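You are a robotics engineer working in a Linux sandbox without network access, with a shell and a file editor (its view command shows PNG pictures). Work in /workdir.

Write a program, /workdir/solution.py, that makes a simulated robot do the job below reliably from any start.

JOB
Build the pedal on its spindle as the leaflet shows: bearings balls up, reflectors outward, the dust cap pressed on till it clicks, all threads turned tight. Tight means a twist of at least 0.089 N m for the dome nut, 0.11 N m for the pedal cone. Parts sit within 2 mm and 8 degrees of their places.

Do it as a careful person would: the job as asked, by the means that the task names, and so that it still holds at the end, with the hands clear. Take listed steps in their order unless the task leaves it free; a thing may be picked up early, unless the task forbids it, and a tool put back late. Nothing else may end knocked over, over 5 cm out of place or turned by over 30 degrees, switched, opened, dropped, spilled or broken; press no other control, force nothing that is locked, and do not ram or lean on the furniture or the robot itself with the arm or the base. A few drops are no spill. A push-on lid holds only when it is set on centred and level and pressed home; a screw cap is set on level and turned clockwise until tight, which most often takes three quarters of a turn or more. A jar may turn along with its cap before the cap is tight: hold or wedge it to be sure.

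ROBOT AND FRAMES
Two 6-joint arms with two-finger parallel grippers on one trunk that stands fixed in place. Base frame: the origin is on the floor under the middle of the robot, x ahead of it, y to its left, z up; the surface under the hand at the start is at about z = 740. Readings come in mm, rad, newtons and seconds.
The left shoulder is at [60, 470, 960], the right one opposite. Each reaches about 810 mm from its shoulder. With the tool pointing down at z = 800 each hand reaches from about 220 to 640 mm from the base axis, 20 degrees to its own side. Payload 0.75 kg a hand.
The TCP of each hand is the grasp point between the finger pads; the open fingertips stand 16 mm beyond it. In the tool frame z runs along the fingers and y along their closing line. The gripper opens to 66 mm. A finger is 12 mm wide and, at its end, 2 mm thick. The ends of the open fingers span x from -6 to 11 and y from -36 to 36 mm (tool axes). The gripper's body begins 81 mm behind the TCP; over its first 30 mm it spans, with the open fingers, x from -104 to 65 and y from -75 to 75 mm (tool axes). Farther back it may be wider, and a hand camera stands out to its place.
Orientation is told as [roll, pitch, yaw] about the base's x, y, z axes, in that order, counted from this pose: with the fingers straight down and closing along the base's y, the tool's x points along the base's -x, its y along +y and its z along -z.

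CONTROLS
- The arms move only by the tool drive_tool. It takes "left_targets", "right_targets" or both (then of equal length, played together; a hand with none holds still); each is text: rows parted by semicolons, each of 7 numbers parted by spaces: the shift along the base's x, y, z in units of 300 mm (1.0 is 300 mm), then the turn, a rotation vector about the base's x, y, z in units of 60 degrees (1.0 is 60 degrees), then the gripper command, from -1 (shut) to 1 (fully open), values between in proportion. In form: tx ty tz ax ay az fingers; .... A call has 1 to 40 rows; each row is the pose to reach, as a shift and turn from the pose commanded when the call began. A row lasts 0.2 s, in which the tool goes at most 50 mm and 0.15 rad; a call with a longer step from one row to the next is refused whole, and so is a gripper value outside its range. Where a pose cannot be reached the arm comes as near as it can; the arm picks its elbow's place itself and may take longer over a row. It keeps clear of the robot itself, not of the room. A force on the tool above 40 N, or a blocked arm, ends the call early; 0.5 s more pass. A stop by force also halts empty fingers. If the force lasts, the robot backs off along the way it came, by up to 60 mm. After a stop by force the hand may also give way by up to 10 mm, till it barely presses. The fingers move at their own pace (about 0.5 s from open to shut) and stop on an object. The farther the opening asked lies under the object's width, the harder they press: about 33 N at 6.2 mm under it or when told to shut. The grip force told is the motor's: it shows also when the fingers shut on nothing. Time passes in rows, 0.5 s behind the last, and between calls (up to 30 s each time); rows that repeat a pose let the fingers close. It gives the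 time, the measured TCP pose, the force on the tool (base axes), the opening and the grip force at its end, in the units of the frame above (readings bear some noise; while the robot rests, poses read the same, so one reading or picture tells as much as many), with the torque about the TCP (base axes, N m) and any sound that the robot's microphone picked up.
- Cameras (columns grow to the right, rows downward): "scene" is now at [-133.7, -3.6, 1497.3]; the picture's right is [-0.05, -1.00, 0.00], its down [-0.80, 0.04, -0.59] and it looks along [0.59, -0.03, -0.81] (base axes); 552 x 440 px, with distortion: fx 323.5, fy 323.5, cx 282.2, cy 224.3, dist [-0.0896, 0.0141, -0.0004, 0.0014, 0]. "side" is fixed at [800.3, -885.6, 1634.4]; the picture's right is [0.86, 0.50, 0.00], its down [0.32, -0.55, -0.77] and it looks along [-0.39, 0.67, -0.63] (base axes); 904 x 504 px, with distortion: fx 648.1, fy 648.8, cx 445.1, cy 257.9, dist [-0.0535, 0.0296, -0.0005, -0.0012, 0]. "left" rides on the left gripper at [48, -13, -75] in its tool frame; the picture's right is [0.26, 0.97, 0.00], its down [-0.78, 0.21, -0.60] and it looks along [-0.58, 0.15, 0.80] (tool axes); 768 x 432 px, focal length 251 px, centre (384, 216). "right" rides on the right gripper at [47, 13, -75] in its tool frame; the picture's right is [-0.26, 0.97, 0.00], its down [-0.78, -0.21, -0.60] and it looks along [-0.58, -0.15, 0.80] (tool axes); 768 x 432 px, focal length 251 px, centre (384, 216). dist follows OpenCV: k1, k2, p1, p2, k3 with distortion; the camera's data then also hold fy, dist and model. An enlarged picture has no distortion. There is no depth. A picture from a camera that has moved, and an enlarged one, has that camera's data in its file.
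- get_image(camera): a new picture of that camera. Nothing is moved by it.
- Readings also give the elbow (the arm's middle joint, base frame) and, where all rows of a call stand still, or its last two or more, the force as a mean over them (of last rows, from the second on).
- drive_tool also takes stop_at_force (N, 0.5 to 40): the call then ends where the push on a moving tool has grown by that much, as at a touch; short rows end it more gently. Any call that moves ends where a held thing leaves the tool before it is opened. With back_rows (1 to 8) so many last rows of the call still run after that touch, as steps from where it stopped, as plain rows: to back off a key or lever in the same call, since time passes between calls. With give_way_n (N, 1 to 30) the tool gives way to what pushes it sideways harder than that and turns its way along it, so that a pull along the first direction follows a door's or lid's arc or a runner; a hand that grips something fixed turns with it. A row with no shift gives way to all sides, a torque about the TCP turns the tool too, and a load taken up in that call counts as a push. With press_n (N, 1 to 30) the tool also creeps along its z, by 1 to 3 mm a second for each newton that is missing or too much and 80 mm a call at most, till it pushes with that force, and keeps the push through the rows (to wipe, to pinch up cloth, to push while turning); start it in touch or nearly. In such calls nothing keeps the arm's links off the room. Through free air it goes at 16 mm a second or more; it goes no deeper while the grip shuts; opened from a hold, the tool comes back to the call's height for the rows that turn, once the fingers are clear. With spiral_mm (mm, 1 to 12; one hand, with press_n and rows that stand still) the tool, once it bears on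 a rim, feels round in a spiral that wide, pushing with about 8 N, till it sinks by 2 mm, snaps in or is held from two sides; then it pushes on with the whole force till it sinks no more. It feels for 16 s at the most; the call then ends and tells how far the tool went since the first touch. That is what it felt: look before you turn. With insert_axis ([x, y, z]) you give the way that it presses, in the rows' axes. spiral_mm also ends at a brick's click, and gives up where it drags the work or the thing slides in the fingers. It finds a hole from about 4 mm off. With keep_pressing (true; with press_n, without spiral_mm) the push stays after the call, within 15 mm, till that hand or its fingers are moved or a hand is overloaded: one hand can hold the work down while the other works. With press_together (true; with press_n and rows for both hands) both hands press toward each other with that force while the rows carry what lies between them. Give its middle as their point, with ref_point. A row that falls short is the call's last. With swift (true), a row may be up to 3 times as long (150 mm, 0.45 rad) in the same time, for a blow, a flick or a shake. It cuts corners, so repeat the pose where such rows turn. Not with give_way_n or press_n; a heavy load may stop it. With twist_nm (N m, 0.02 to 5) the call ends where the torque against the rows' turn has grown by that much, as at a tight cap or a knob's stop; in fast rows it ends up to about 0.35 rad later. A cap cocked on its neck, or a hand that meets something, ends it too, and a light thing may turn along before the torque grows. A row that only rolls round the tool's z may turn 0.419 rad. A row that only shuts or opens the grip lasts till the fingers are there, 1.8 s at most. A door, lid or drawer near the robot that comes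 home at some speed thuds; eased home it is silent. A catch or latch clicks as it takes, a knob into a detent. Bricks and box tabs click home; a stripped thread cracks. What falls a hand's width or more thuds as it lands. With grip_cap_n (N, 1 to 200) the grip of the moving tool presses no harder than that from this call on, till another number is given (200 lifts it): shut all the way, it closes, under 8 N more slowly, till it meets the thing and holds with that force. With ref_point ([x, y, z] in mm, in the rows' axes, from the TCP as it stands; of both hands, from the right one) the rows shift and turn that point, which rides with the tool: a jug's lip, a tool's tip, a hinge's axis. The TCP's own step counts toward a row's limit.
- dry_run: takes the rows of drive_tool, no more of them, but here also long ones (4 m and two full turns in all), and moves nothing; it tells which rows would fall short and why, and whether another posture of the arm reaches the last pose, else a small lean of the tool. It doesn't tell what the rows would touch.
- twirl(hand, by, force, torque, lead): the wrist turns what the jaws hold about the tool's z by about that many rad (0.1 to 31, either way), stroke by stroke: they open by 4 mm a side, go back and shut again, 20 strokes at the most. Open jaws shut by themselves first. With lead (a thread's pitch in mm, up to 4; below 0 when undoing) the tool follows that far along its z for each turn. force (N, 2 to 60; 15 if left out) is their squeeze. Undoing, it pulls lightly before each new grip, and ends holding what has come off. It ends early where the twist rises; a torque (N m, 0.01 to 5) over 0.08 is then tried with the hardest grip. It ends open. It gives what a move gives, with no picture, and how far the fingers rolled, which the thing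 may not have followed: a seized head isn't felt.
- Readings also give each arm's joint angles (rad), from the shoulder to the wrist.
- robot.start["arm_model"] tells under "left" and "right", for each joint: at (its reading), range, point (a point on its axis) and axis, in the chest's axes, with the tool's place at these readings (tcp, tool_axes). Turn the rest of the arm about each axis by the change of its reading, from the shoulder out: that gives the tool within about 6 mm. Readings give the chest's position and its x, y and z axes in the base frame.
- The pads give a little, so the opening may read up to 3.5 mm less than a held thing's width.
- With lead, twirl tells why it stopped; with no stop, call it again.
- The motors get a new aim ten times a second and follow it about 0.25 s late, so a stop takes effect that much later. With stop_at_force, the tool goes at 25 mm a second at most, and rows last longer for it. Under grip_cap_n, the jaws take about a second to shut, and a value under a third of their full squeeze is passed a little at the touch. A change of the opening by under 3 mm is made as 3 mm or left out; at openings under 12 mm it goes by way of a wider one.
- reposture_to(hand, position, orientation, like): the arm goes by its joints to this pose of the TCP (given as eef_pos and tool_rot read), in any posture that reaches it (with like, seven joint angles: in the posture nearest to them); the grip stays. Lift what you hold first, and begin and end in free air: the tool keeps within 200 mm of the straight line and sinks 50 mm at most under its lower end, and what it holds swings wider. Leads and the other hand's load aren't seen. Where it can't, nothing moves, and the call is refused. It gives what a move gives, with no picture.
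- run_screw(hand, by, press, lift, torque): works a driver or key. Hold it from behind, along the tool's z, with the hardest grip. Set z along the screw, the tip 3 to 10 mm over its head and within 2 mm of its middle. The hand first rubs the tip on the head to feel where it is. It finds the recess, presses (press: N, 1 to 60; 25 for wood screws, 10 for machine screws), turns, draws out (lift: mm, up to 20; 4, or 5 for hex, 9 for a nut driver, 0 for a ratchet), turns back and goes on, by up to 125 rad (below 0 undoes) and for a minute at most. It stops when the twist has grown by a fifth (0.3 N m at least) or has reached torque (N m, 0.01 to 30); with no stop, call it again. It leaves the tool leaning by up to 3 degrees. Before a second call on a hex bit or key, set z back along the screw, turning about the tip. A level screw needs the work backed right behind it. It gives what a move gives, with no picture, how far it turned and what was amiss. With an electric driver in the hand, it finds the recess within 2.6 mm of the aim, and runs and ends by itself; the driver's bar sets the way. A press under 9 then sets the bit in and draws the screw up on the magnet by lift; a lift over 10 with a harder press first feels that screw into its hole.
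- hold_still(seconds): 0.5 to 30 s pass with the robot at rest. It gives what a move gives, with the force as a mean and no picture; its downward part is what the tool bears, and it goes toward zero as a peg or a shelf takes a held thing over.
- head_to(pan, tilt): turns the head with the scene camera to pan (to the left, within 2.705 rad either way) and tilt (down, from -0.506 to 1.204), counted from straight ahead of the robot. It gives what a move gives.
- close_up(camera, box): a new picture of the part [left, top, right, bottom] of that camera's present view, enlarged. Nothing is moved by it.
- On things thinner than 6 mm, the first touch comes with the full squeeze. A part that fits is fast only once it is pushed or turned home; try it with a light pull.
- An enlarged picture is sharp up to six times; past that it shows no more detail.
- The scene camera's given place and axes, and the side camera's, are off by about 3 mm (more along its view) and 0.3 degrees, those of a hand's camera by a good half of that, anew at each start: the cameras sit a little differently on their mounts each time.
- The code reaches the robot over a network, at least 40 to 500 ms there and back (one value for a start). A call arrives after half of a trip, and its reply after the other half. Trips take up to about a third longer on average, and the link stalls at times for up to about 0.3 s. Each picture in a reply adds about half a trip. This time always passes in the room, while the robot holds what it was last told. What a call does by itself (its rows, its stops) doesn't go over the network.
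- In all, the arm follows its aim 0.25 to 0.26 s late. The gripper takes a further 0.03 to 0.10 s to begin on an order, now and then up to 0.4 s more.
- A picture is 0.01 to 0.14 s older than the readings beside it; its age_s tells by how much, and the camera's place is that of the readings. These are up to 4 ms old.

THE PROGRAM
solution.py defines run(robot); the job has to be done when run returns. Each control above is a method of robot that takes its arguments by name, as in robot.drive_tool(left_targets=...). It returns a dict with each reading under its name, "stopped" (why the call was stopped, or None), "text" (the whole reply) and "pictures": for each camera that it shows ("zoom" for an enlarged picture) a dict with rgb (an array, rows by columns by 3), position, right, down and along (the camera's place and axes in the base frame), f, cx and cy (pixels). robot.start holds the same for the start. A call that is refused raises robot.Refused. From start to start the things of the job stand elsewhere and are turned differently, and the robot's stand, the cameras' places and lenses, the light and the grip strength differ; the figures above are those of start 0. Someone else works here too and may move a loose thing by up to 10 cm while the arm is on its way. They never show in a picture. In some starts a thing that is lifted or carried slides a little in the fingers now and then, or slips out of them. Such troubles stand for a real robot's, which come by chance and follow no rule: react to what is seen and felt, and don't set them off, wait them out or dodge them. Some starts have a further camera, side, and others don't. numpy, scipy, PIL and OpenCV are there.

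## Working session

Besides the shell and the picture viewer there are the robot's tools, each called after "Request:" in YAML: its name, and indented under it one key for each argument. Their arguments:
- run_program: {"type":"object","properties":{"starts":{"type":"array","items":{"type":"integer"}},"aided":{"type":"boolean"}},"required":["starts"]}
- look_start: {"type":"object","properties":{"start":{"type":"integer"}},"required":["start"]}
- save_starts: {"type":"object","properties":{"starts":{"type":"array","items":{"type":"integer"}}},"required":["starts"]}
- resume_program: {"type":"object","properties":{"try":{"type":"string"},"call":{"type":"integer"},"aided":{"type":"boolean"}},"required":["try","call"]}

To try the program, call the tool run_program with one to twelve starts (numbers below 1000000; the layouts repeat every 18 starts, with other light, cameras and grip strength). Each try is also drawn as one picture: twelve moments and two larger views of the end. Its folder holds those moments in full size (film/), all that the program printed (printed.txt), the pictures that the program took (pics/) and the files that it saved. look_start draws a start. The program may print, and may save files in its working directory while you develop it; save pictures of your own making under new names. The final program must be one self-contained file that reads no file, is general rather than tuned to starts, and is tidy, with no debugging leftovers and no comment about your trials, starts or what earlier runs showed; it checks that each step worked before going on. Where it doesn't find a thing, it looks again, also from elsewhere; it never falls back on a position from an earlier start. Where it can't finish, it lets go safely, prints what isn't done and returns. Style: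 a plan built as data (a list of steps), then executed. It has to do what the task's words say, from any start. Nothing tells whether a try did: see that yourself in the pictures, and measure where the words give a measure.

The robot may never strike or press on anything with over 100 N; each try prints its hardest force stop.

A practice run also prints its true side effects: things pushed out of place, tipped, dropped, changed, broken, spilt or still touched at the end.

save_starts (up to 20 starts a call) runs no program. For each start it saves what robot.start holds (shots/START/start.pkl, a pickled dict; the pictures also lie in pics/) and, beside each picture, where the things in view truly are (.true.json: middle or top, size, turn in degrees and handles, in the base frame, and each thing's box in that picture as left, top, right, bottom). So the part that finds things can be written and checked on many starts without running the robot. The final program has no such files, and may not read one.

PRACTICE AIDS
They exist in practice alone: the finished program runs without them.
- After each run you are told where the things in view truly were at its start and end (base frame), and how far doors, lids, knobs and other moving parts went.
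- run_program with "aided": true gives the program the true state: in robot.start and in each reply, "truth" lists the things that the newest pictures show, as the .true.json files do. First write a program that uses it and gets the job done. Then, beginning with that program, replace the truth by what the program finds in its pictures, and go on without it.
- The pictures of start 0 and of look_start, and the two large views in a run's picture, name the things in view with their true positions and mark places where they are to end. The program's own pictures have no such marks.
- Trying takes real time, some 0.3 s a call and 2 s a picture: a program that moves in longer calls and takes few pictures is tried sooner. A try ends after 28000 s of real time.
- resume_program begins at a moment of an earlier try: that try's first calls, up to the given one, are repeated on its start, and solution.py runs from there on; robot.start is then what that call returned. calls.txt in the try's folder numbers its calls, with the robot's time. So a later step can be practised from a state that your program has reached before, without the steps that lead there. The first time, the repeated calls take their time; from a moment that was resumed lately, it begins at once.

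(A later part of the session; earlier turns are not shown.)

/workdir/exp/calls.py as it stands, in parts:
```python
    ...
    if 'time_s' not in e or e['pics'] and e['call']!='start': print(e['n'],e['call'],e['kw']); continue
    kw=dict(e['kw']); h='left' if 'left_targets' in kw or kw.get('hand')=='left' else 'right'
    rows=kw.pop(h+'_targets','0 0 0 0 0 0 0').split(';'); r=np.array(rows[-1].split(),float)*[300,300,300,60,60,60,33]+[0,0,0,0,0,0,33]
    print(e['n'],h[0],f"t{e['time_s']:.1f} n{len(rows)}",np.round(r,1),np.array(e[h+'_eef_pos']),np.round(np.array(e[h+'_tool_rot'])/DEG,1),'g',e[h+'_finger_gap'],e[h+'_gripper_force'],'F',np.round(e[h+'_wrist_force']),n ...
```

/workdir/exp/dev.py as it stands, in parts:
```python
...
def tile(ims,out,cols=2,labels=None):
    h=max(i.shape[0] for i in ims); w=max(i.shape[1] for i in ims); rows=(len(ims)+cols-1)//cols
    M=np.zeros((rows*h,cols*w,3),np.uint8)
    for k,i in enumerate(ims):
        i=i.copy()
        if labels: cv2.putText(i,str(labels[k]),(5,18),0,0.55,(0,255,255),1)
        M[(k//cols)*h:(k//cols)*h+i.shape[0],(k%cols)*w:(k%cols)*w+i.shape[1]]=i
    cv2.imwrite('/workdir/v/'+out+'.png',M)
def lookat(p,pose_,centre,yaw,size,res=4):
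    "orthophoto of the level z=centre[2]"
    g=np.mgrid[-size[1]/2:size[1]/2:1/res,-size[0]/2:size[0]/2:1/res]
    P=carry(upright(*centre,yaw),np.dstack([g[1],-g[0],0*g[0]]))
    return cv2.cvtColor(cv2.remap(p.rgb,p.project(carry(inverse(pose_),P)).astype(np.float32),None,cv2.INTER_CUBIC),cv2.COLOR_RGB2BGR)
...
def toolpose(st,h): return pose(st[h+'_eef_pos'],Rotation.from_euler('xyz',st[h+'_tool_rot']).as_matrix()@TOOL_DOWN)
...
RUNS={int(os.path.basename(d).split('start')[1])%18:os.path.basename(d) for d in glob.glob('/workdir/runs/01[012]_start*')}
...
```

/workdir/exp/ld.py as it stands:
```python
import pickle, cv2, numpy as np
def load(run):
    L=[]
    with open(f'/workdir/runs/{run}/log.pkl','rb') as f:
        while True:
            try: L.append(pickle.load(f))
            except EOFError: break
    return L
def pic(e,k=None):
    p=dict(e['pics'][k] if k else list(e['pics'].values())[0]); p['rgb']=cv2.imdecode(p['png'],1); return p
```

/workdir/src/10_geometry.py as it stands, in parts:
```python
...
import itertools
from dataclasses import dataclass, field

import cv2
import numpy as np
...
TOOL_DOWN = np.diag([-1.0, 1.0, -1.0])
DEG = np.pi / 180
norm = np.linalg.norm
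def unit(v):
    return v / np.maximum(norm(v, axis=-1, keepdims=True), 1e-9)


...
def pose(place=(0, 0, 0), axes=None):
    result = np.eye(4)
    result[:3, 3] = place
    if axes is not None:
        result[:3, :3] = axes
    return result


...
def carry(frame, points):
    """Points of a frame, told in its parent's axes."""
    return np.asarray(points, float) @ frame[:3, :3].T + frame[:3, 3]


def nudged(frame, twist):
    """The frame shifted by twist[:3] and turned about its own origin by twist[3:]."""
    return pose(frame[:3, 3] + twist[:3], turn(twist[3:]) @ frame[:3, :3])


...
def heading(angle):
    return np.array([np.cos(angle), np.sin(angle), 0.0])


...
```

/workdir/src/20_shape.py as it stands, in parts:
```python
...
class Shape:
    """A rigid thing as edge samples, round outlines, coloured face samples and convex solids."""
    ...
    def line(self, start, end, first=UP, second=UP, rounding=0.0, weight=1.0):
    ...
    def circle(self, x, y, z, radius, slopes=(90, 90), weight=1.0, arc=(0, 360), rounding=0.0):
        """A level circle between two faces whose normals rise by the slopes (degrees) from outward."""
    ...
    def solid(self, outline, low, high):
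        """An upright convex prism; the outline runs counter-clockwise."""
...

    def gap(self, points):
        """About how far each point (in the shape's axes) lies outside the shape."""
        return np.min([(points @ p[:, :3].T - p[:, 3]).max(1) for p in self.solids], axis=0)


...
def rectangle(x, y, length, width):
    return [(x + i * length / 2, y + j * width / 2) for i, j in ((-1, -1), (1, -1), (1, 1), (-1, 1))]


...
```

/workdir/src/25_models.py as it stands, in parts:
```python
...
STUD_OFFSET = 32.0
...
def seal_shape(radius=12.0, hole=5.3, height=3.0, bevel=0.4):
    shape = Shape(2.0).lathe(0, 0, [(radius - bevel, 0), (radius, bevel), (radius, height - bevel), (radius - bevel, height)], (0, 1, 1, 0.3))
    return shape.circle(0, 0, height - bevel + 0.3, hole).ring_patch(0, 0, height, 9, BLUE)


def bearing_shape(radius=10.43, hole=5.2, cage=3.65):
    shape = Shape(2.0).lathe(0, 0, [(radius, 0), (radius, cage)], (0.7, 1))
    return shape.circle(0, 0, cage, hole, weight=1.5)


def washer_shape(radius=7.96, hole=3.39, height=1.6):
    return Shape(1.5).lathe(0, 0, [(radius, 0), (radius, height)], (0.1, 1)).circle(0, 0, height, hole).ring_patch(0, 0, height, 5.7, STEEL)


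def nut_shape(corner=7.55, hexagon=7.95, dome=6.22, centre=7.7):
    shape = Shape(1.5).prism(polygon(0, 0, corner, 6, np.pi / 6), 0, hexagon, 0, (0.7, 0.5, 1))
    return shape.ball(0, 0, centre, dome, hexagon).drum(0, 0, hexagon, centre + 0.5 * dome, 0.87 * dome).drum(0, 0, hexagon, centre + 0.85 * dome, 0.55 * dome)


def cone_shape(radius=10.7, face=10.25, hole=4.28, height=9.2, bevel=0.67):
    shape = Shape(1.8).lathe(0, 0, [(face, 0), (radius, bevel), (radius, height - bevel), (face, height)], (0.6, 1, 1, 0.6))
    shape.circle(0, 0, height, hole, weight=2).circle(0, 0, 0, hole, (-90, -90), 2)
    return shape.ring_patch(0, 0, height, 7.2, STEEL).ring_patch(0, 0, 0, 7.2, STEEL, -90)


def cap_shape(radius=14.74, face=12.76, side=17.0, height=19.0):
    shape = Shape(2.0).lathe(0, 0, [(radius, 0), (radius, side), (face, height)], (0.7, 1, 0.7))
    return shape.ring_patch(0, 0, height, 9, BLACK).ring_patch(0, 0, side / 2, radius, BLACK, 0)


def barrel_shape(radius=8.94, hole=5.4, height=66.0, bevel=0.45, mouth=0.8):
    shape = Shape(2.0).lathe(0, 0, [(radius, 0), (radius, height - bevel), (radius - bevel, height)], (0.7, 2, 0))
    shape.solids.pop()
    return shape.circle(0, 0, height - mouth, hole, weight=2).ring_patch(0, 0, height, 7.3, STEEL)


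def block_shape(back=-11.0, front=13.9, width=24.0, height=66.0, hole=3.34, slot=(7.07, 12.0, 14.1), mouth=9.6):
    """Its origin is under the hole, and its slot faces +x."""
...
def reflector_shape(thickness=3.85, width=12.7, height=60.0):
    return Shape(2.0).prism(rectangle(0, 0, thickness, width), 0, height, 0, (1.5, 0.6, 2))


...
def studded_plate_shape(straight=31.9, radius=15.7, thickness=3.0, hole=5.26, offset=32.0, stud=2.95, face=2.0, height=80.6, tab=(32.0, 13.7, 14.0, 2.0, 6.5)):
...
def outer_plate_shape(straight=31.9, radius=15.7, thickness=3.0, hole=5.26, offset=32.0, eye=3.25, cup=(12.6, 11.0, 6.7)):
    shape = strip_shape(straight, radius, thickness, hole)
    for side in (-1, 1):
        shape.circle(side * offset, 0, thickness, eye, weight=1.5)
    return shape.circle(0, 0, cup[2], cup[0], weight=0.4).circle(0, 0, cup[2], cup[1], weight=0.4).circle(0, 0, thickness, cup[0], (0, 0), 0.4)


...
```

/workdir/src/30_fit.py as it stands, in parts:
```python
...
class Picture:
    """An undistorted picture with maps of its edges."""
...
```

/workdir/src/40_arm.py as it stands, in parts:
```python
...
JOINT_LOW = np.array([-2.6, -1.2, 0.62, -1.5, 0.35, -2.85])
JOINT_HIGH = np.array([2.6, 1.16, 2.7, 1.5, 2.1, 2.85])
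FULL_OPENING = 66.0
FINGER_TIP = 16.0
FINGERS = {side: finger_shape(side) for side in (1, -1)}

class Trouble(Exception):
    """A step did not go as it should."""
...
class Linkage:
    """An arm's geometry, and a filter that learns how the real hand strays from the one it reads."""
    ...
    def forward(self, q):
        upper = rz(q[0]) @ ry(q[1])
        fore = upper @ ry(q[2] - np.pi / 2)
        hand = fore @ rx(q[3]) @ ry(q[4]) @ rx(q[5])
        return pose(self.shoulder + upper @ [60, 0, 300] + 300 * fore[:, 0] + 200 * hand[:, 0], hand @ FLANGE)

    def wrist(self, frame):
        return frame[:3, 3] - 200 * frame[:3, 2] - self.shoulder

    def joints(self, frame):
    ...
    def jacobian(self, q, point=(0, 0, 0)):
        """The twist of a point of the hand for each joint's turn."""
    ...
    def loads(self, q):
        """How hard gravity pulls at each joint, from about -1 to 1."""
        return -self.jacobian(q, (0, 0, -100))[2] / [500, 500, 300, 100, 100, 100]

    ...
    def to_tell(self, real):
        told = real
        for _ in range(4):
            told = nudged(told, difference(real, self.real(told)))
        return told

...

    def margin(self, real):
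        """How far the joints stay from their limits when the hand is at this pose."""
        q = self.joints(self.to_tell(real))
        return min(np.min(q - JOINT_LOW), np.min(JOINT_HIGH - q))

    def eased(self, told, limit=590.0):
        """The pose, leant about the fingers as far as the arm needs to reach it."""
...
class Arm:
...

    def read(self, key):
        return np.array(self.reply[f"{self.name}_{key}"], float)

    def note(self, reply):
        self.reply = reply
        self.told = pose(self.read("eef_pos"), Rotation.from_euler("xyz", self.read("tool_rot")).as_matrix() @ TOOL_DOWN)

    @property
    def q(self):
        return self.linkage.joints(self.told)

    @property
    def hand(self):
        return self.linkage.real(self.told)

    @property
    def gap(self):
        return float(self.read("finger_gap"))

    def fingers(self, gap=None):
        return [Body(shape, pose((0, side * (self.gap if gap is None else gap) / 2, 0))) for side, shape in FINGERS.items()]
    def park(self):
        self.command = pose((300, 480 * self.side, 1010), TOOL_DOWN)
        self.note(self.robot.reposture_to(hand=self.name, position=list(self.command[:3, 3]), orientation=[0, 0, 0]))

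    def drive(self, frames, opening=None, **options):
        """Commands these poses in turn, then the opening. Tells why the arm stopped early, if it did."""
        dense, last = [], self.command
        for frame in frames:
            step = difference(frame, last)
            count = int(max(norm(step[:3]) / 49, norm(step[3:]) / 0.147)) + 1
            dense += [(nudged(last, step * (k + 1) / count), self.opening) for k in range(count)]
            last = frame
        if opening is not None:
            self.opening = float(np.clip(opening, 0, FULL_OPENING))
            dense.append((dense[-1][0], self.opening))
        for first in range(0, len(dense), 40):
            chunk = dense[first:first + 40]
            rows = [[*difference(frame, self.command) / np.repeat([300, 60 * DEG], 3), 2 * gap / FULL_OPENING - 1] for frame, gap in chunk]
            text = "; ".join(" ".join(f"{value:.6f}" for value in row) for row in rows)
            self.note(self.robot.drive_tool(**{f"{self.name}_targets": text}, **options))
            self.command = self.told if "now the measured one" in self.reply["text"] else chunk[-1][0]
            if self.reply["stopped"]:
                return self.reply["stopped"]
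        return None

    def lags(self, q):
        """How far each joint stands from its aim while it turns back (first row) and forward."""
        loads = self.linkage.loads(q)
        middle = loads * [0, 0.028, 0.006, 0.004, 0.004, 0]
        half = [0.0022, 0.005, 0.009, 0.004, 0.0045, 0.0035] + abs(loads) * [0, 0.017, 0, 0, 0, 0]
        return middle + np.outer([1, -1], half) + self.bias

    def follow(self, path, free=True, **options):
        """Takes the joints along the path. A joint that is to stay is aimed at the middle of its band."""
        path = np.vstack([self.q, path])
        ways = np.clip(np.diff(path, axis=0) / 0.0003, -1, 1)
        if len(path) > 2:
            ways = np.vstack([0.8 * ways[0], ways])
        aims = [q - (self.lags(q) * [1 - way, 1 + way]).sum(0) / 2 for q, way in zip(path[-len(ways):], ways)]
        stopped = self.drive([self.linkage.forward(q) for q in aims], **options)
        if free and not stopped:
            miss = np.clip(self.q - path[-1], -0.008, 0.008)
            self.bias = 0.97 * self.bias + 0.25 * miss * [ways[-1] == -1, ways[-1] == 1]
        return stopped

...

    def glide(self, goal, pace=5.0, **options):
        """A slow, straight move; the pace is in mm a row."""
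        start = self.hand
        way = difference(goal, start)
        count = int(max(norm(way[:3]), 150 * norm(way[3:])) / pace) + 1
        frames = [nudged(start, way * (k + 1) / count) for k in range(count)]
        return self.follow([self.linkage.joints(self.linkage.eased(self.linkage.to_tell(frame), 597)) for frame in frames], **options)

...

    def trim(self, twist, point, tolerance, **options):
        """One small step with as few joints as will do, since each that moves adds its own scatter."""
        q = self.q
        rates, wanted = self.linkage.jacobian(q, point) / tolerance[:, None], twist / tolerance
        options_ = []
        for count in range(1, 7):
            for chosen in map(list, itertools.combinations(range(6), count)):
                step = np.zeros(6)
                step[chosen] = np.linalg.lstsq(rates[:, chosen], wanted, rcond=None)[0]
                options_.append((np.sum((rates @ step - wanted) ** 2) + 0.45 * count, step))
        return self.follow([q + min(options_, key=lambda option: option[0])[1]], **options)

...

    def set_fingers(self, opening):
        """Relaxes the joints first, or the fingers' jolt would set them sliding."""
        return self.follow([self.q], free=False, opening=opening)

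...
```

View /workdir/v/a.png

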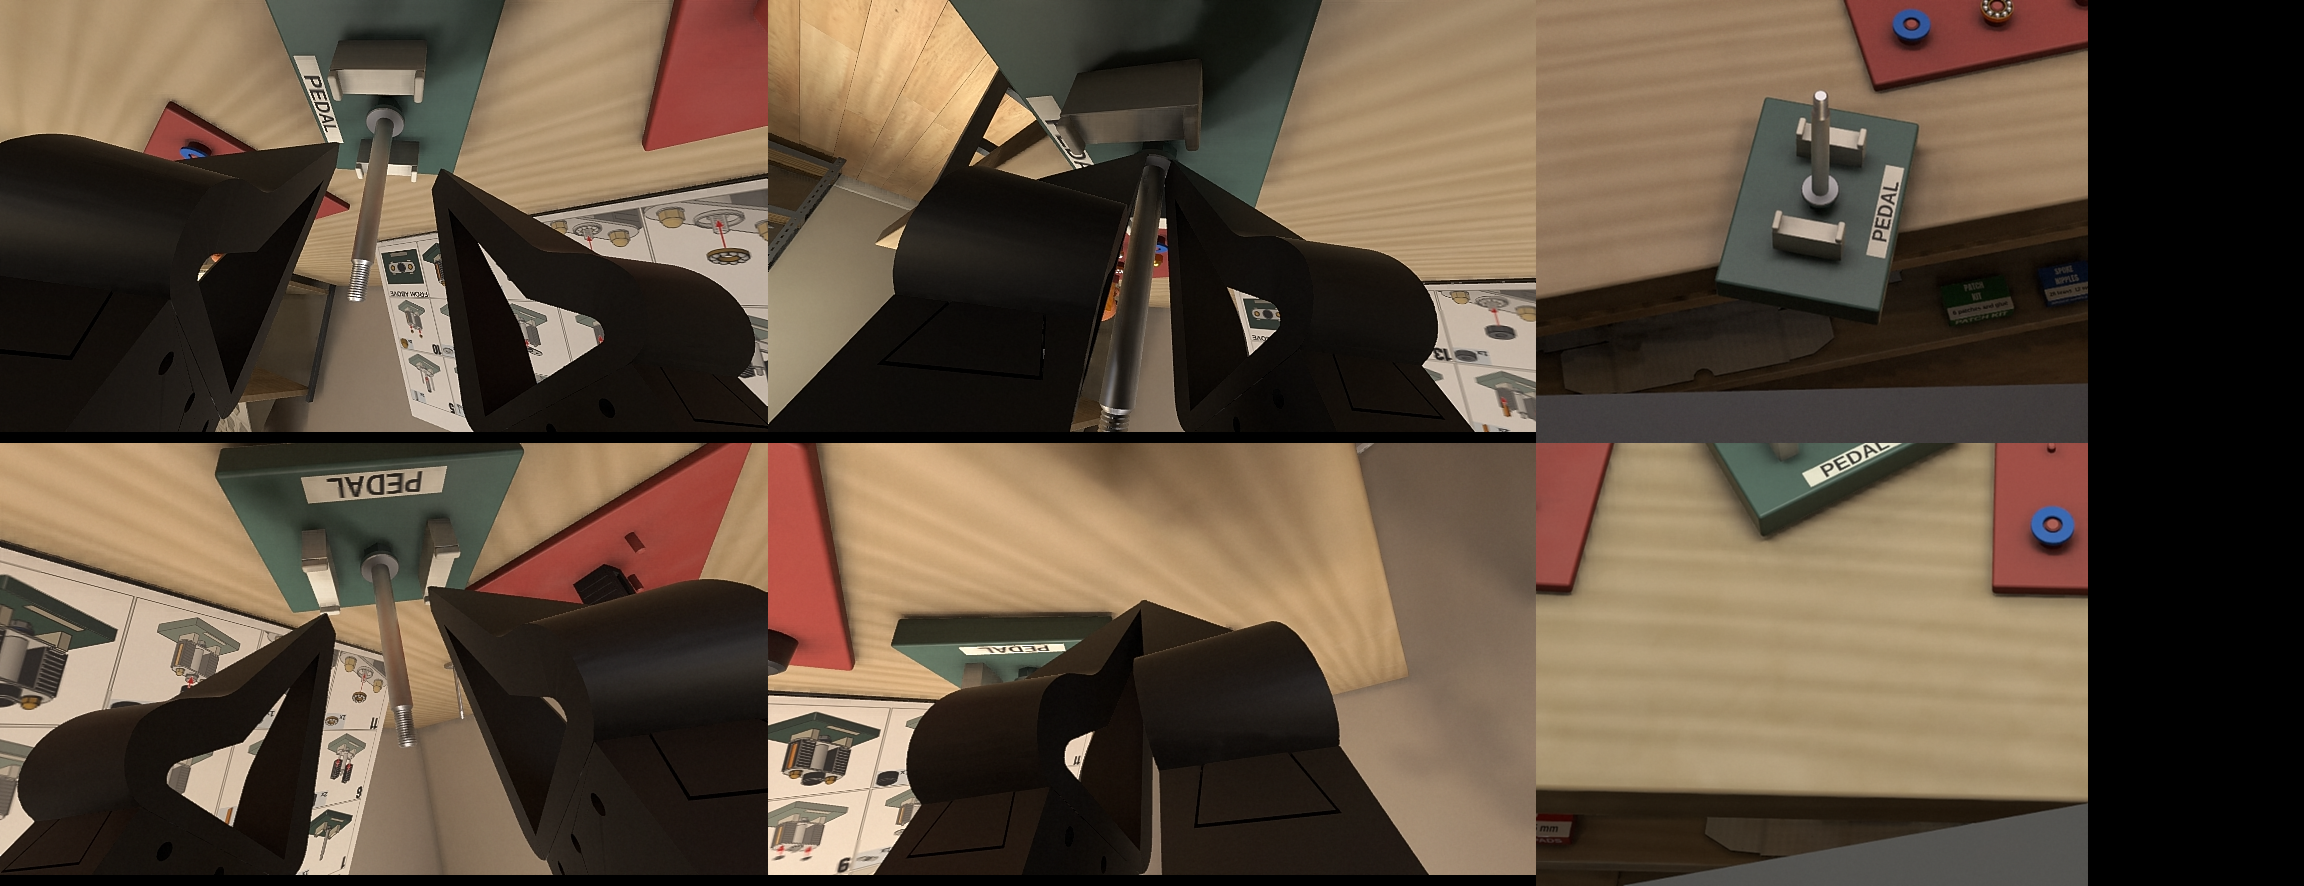

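```bash
cd /workdir
cd exp; python - <<'E'
from dev import *
ims=[]
for s in range(18):
    p=Picture(pic(load(RUNS[s])[4]))
    im=lookat(p,p.told,(430,0,740),-np.pi/2,(1200,580),.5).copy(); U=lambda P:np.round(np.c_[300-np.atleast_2d(P)[:,1]/2,360-np.atleast_2d(P)[:,0]/2]).astype(np.int32)
    for y in(470,-470):
        for r in(555,590): cv2.circle(im,tuple(U([60,y])[0]),r//2,(200,150,0),1,cv2.LINE_AA)
    ims.append(im)
tile(ims,'a',3,list(range(18)))
E
```

```text
(no output)
```

View /workdir/v/a.png

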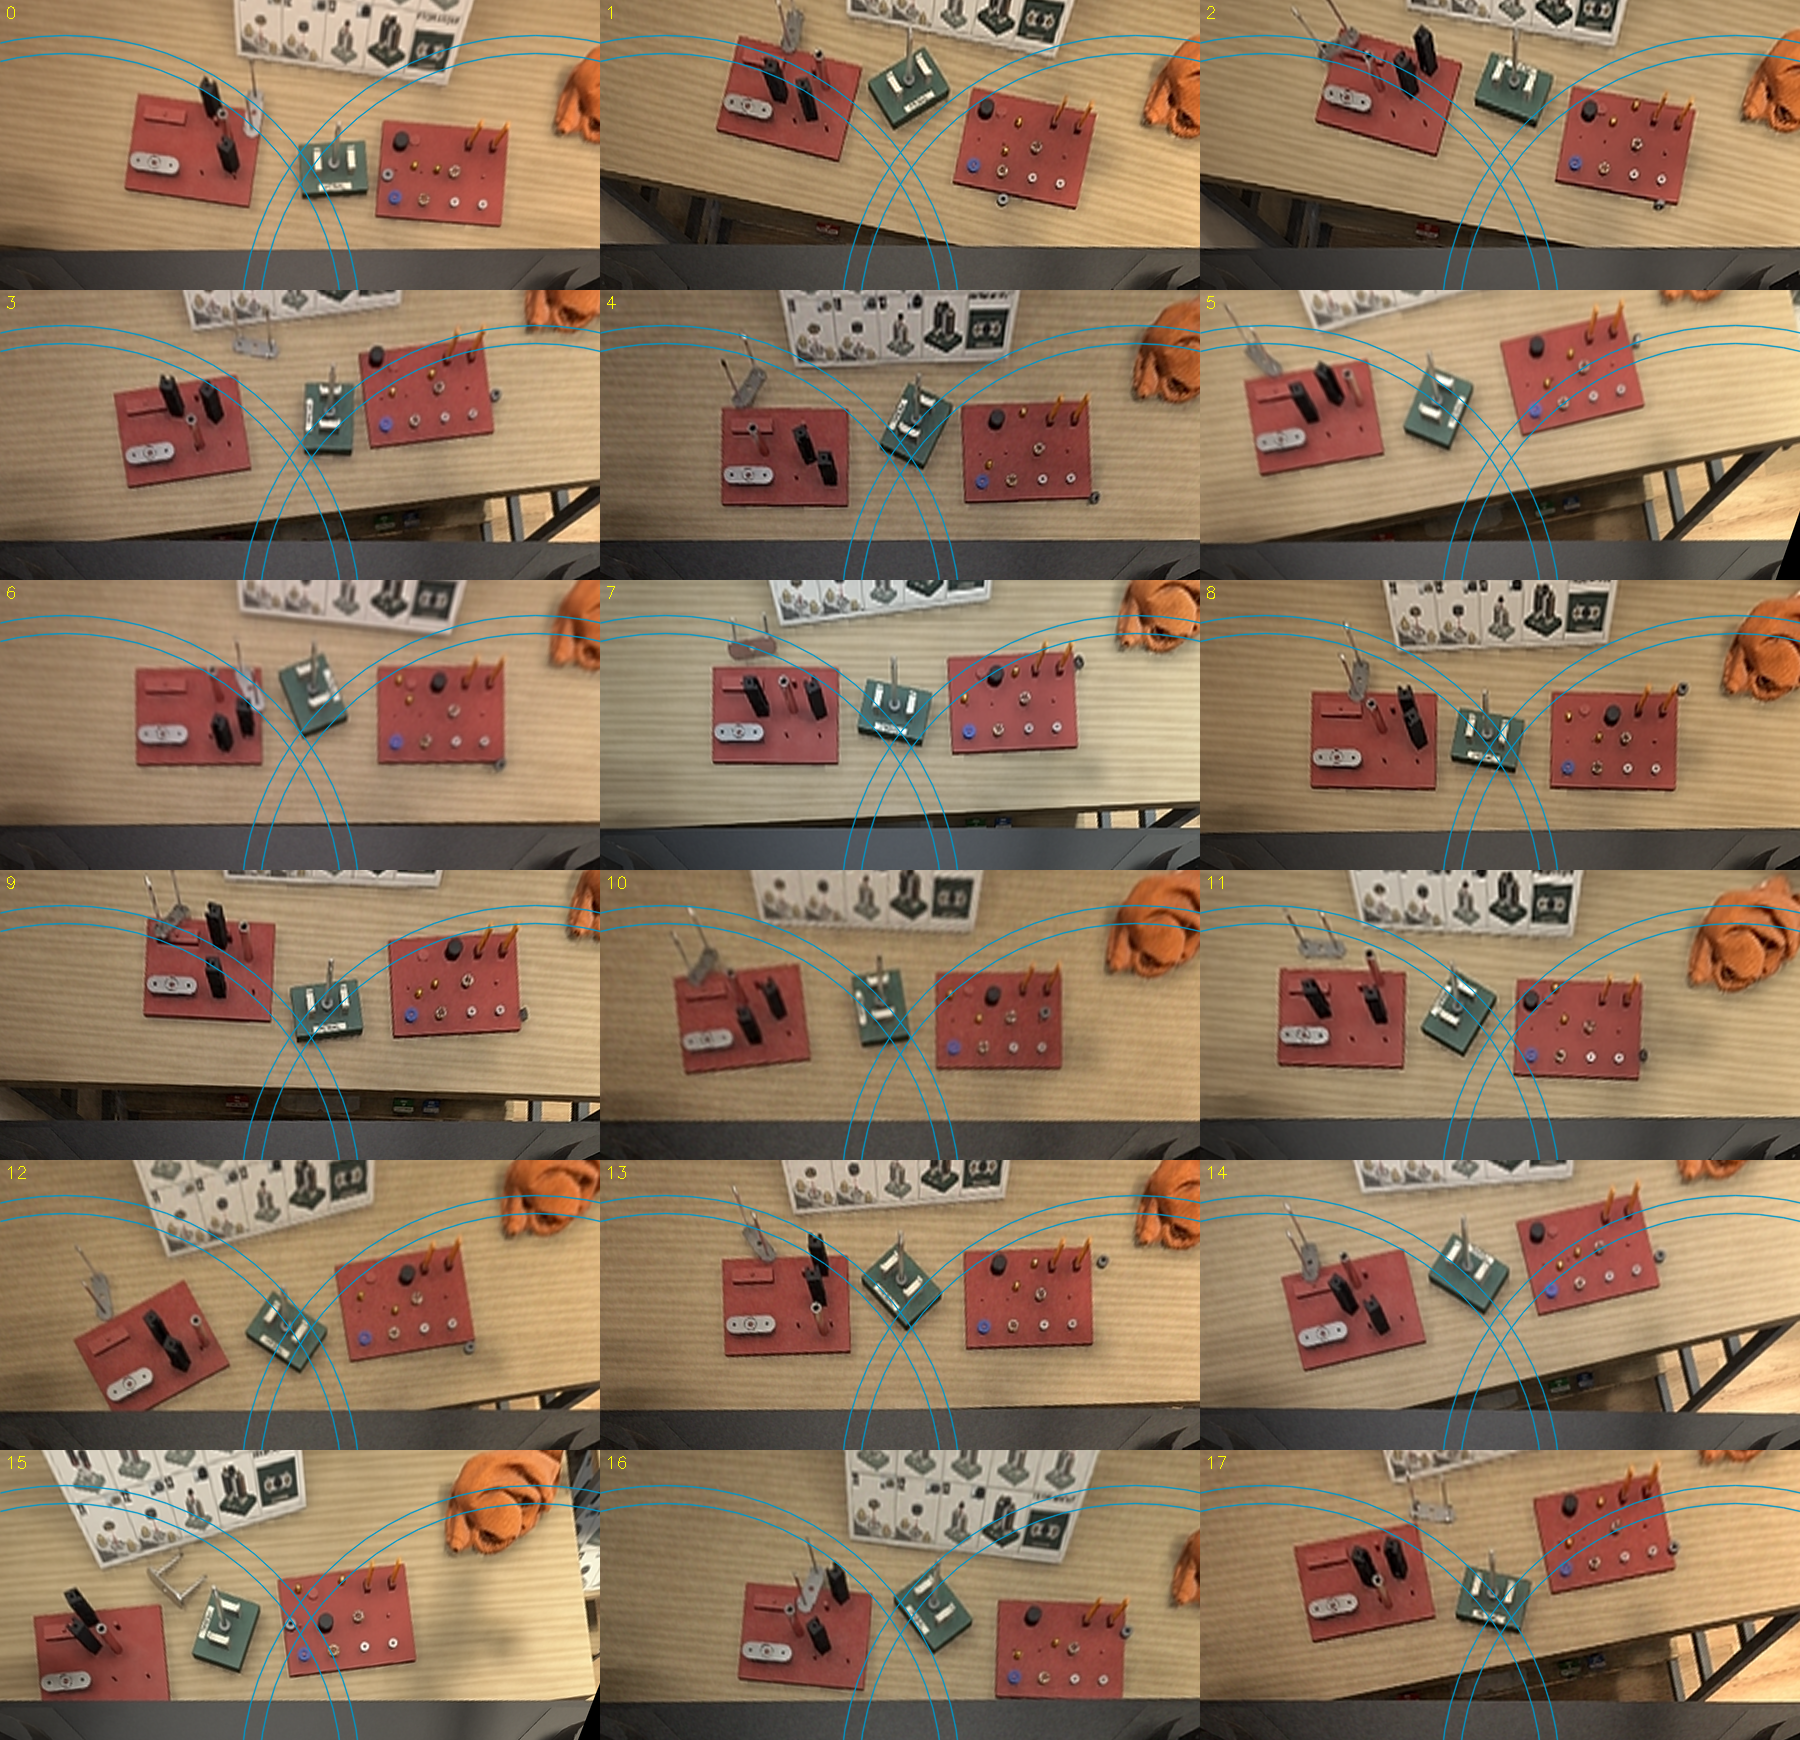

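```bash
cd /workdir/exp; cat > a6.py <<'E'
from dev import *
X=[];Y=[];Q=[]
for r in('013_start0','013_start18','014_start0','015_start1','015_start4','015_start5'):
    L=load(r); cmd={}
    for e in L:
        kw=e['kw']
        if e['call']=='reposture_to': cmd[kw['hand']]=pose(kw['position'],TOOL_DOWN)
        if e['call']!='drive_tool': continue
        h='left' if 'left_targets' in kw else 'right'; row=np.array(kw[h+'_targets'].split(';')[-1].split(),float)
        cmd[h]=nudged(cmd[h],row[:6]*np.repeat([300,60*DEG],3)); T=toolpose(e,h)
        if e['stopped']: cmd[h]=T; continue
        lk=Linkage((60,470 if h=='left' else -470,960)); q=lk.joints(T)
        W=np.r_[np.array(e[h+'_wrist_force'])/1000,e[h+'_wrist_torque']]
        if q[4]>.4: X.append(q-lk.joints(cmd[h])); Y.append(lk.jacobian(q).T@W); Q.append(lk.loads(q))
X,Y,Q=map(np.array,(X,Y,Q))
for j in range(6):
    A=np.c_[X[:,j],Q[:,j],np.ones(len(X))]; c=np.linalg.lstsq(A,Y[:,j],rcond=1e-6)[0]; print(j,c,np.std(Y[:,j]-A@c),np.std(Y[:,j]),abs(X[:,j]).max())
E
python a6.py
```

```text
0 [129.68   0.     0.05] 0.4252082516735552 1.1356862093784525 0.062104118355001736
1 [111.89 -15.84  13.41] 2.6289420053922794 4.350471699557014 0.055005255135206266
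2 [297.04   0.11  -1.55] 2.6065650794616664 3.720880179792686 0.031718420012597726
3 [32.79  0.8   0.01] 0.25748899934615205 0.2866169639546772 0.01637396667856557
4 [43.08 -0.99  0.2 ] 2.1244800393667944 2.1611228066980055 0.031100235261937725
5 [15.28  0.   -0.02] 0.07111393137052895 0.1396744456940141 0.04136762127647153
```

```bash
cd /workdir && python - <<'E'
s=open('src/10_geometry.py').read()
s=s.replace("from dataclasses import dataclass, field\n","from dataclasses import dataclass, field\nfrom functools import cached_property\n")
s=s.rstrip('\n')+'''


def around(point, radius):
    return np.asarray(point) + radius * np.vstack([np.eye(3), -np.eye(3)])


def swung(frame, axis, direction):
    """The frame turned the shortest way that brings one of its axes to the direction."""
    across = np.cross(frame[:3, axis], direction)
    return nudged(frame, np.r_[0, 0, 0, unit(across) * np.arctan2(norm(across), frame[:3, axis] @ direction)])


'''
open('src/10_geometry.py','w').write(s)

s=open('src/20_shape.py').read()
s=s.replace('''    def gap(self, points):
        """About how''','''    @cached_property
    def cloud(self):
        """Points all over the shape."""
        rings = [self.rods[:, :3] + self.rods[:, 3:4] * heading(angle) for angle in np.arange(6) * np.pi / 3]
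        points = np.vstack([self.corners, self.edges[:, :3], *rings])
        return points[np.unique(np.round(points / 2.5), axis=0, return_index=True)[1]]

    def gap(self, points):
        """About how''')
s=s.replace('''    @property
    def place(self):''','''    @property
    def cloud(self):
        return carry(self.pose, self.shape.cloud)

    @property
    def place(self):''')
open('src/20_shape.py','w').write(s)

s=open('src/25_models.py').read()
s=s.rstrip('\n')+'''


def gripper_shape():
    """The gripper without its fingers, in the tool's axes: rail, housing, camera and wrist."""
    shape = Shape(10.0)
    for x0, x1, width, low, high in ((-38, 38, 150, -111, -81), (-106, 0, 52, -165, -81), (0, 66, 50, -100, -68), (-30, 30, 74, -230, -111)):
        shape.solid(rectangle((x0 + x1) / 2, 0, x1 - x0, width), low, high)
    return shape


@dataclass(eq=False)
class Grip:
    """A way to hold a part, told in its own axes."""
    point: tuple            # where the pads meet it
    width: float
    slack: float            # how much less deep will do
    period: float = 0.0     # the fingers close along y turned by the phase and any number of periods; 0 is any turn
    phase: float = 0.0
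    cost: float = 0.0
    fits: bool = True       # whether the part can go on the pedal when held so


@dataclass(eq=False)
class Kind:
    name: str
    shape: Shape
    height: float
    grips: list
    period: float = 0.0         # the turn after which it looks the same; 0 if it is round
    reversible: bool = False    # whether both ends are alike
    threaded: bool = False


HALF, QUARTER, SIXTH = np.pi, np.pi / 2, np.pi / 3
SEAL = Kind("seal", seal_shape(), 3.0, [Grip((0, 0, 1.5), 24.0, 3.5)], reversible=True)
BEARING = Kind("bearing", bearing_shape(), 5.2, [Grip((0, 0, 2.0), 20.9, 3.0)])
STUDDED_PLATE = Kind("studded plate", studded_plate_shape(), 80.6, [Grip((0, 0, 1.5), 31.4, 3.5, HALF)] + [
    Grip((x, 0, 66.0), 5.9, 3.0, cost=1.0, fits=False) for x in (-STUD_OFFSET, STUD_OFFSET)], HALF)
BARREL = Kind("barrel", barrel_shape(), 66.0, [Grip((0, 0, 55.0), 17.9, 3.0)], reversible=True)
BLOCK = Kind("tread block", block_shape(), 66.0, [
    Grip((0, 0, 55.0), 24.0, 3.0, HALF), Grip((1.45, 0, 55.0), 24.9, 3.0, HALF, QUARTER, 1.0, False)], 2 * np.pi)
REFLECTOR = Kind("reflector", reflector_shape(), 60.0, [
    Grip((0, 0, 53.0), 12.7, 2.0, HALF), Grip((0, 0, 53.0), 3.85, 2.0, HALF, QUARTER, 3.0)], HALF, True)
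OUTER_PLATE = Kind("outer plate", outer_plate_shape(), 6.7, [Grip((0, 0, 1.5), 31.4, 3.5, HALF)], HALF)
WASHER = Kind("washer", washer_shape(), 1.6, [Grip((0, 0, 1.6), 15.9, 3.0)], reversible=True)
NUT = Kind("dome nut", nut_shape(), 13.9, [Grip((0, 0, 5.8), 13.1, 1.5, SIXTH, QUARTER)], SIXTH, threaded=True)
CONE = Kind("cone", cone_shape(), 9.2, [Grip((0, 0, 6.0), 21.4, 2.0)], reversible=True, threaded=True)
CAP = Kind("dust cap", cap_shape(), 19.0, [Grip((0, 0, 9.0), 29.5, 3.0)])


@dataclass(eq=False)
class Part(Body):
    kind: Kind = None
    fitted: bool = False


'''
open('src/25_models.py','w').write(s)

s=open('src/40_arm.py').read()
s=s.replace("FINGER_TIP = 16.0\n","FINGER_TIP = 16.5\nGRIPPER = gripper_shape()\nCOMPLIANCE = 1 / np.array([130e3, 265e3, 230e3, 120e3, 120e3, 15e3])\n")
s=s.replace('''    def margin(self, real):
        """How far the joints stay from their limits when the hand is at this pose."""
        q = self.joints(self.to_tell(real))
        return min(np.min(q - JOINT_LOW), np.min(JOINT_HIGH - q))
''','''    def strain(self, real):
        """A cost that grows as the joints near their limits at this pose, and is infinite past them."""
        q = self.joints(real) - self.errors[:6]
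        margins = np.minimum(q - JOINT_LOW, JOINT_HIGH - q)
        return np.exp(-margins / 0.12).sum() + 0.06 * q[5] ** 2 if margins.min() > 0 else np.inf
''')
old=s[s.index("    def follow("):s.index("    def glide(")]
s=s.replace(old,'''    def follow(self, path, free=True, push=(0, 0, 0), **options):
        """Takes the joints along the path, against a push in N. A joint that is to stay is aimed at the middle of its band."""
        path = np.vstack([self.q, path])
        ways = np.clip(np.diff(path, axis=0) / 0.0003, -1, 1)
        if len(path) > 2:
            ways = np.vstack([0.8 * ways[0], ways])
        aims = [q - (self.lags(q) * [1 - way, 1 + way]).sum(0) / 2 + COMPLIANCE * (np.array(push) @ self.linkage.jacobian(q, (0, 0, FINGER_TIP))[:3])
                for q, way in zip(path[-len(ways):], ways)]
        stopped = self.drive([self.linkage.forward(q) for q in aims], **options)
        if free and not stopped:
            miss = np.clip(self.q - path[-1], -0.008, 0.008)
            self.bias = np.clip(0.97 * self.bias + 0.25 * miss * [ways[-1] == -1, ways[-1] == 1], -0.008, 0.008)
        return stopped

    def route(self, *goals):
        """The joints' path for a quick move by way of these poses."""
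        linkage, path = self.linkage, [self.q]
        for goal in goals:
            start, end = path[-1], linkage.joints(linkage.eased(linkage.to_tell(linkage.eased(goal, 594)), 596))
            frames = linkage.forward(start), linkage.forward(end)
            count = int(max(norm(frames[1][:3, 3] - frames[0][:3, 3]) / 32, max(abs(end - start)) / 0.13)) + 1
            for share in np.arange(1, count + 1) / count:
                frame = linkage.forward(start + share * (end - start))
                frame[:3, 3] = frames[0][:3, 3] + share * (frames[1][:3, 3] - frames[0][:3, 3])
                path.append(linkage.joints(linkage.eased(frame, 596)))
        path.insert(-1, 0.2 * path[-2] + 0.8 * path[-1])
        return path[1:]

''')
old=s[s.index("    def trim("):s.index("    def set_fingers(")]
s=s.replace(old,'''    def trim(self, wanted, rates):
        """One small step with as few joints as will do, since each that moves adds its own scatter."""
        steps = []
        for count in range(1, 7):
            for chosen in map(list, itertools.combinations(range(6), count)):
                step = np.zeros(6)
                step[chosen] = np.linalg.lstsq(rates[:, chosen], wanted, rcond=None)[0]
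                steps.append((np.sum((rates @ step - wanted) ** 2) + 0.45 * count, step))
        return self.follow([self.q + min(steps, key=lambda option: option[0])[1]])

    def settle(self, goal, point=(0, 0, FINGER_TIP), across=0.6, up=0.8, tilt=0.9, tries=14):
        """Steps until a point of the hand is where the goal puts it; up counts along the shoulder's swing.

        Tells whether it was there from the first.
        """
        scale = np.diag(1 / np.array([across, across, up, tilt * DEG, tilt * DEG, 0.7 * DEG]))
        swing = self.linkage.jacobian(self.q, point)[:3, 1]
        scale[:2, 2] = -swing[:2] / swing[2] / across
        for attempt in range(tries):
            shares = scale @ self.miss(goal, point)
            if max(norm(shares[:2]), abs(shares[2]), norm(shares[3:])) < 1 + 0.05 * attempt:
                return attempt == 0
            if self.trim(shares, scale @ self.linkage.jacobian(self.q, point)):
                raise Trouble("the arm met something")
        return False

    def swung_up(self, hand, point, height):
        """The hand's pose when the shoulder alone has raised a point of it by this height."""
        q = self.linkage.joints(hand)
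        q[1] += height / self.linkage.jacobian(q, point)[2, 1]
        return self.linkage.forward(q)

    def dip(self, point, depth, rows=3):
        """Lowers a point of the hand by the shoulder alone, which keeps it best on its line."""
        return self.follow([self.linkage.joints(self.swung_up(self.told, point, -depth * (k + 1) / rows)) for k in range(rows)], free=False)

''')
open('src/40_arm.py','w').write(s)
E
cd exp; python - <<'E'
from dev import *
L=load('004_start0')
print([(e['n'],e['kw'].get('camera')) for e in L if e['call']=='close_up'])
ims=[]
for s in (15,16,4,3):
    L=load(RUNS[s]); ims.append(cv2.resize(cv2.cvtColor(pic(L[4])['rgb'],cv2.COLOR_RGB2BGR)[30:290,100:450],None,fx=2,fy=2))
sd=cv2.imread('/workdir/shots/0/pics/000_side.png'); print(sd.shape)
ims[3]=sd[:,100:800]
tile(ims,'a',2)
E
```

```text
[(5, 'right'), (8, 'right'), (11, 'right'), (14, 'right'), (17, 'right'), (20, 'right'), (23, 'right'), (26, 'right'), (29, 'right'), (32, 'right'), (36, 'right'), (39, 'right'), (42, 'right'), (45, 'right'), (48, 'right'), (51, 'right'), (54, 'right'), (57, 'right'), (61, 'right'), (64, 'right'), (67, 'right'), (70, 'right'), (75, 'left'), (78, 'left'), (82, 'left'), (85, 'left'), (88, 'left'), (91, 'left'), (94, 'left'), (97, 'left'), (100, 'left'), (103, 'left'), (106, 'left')]
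(504, 904, 3)
```

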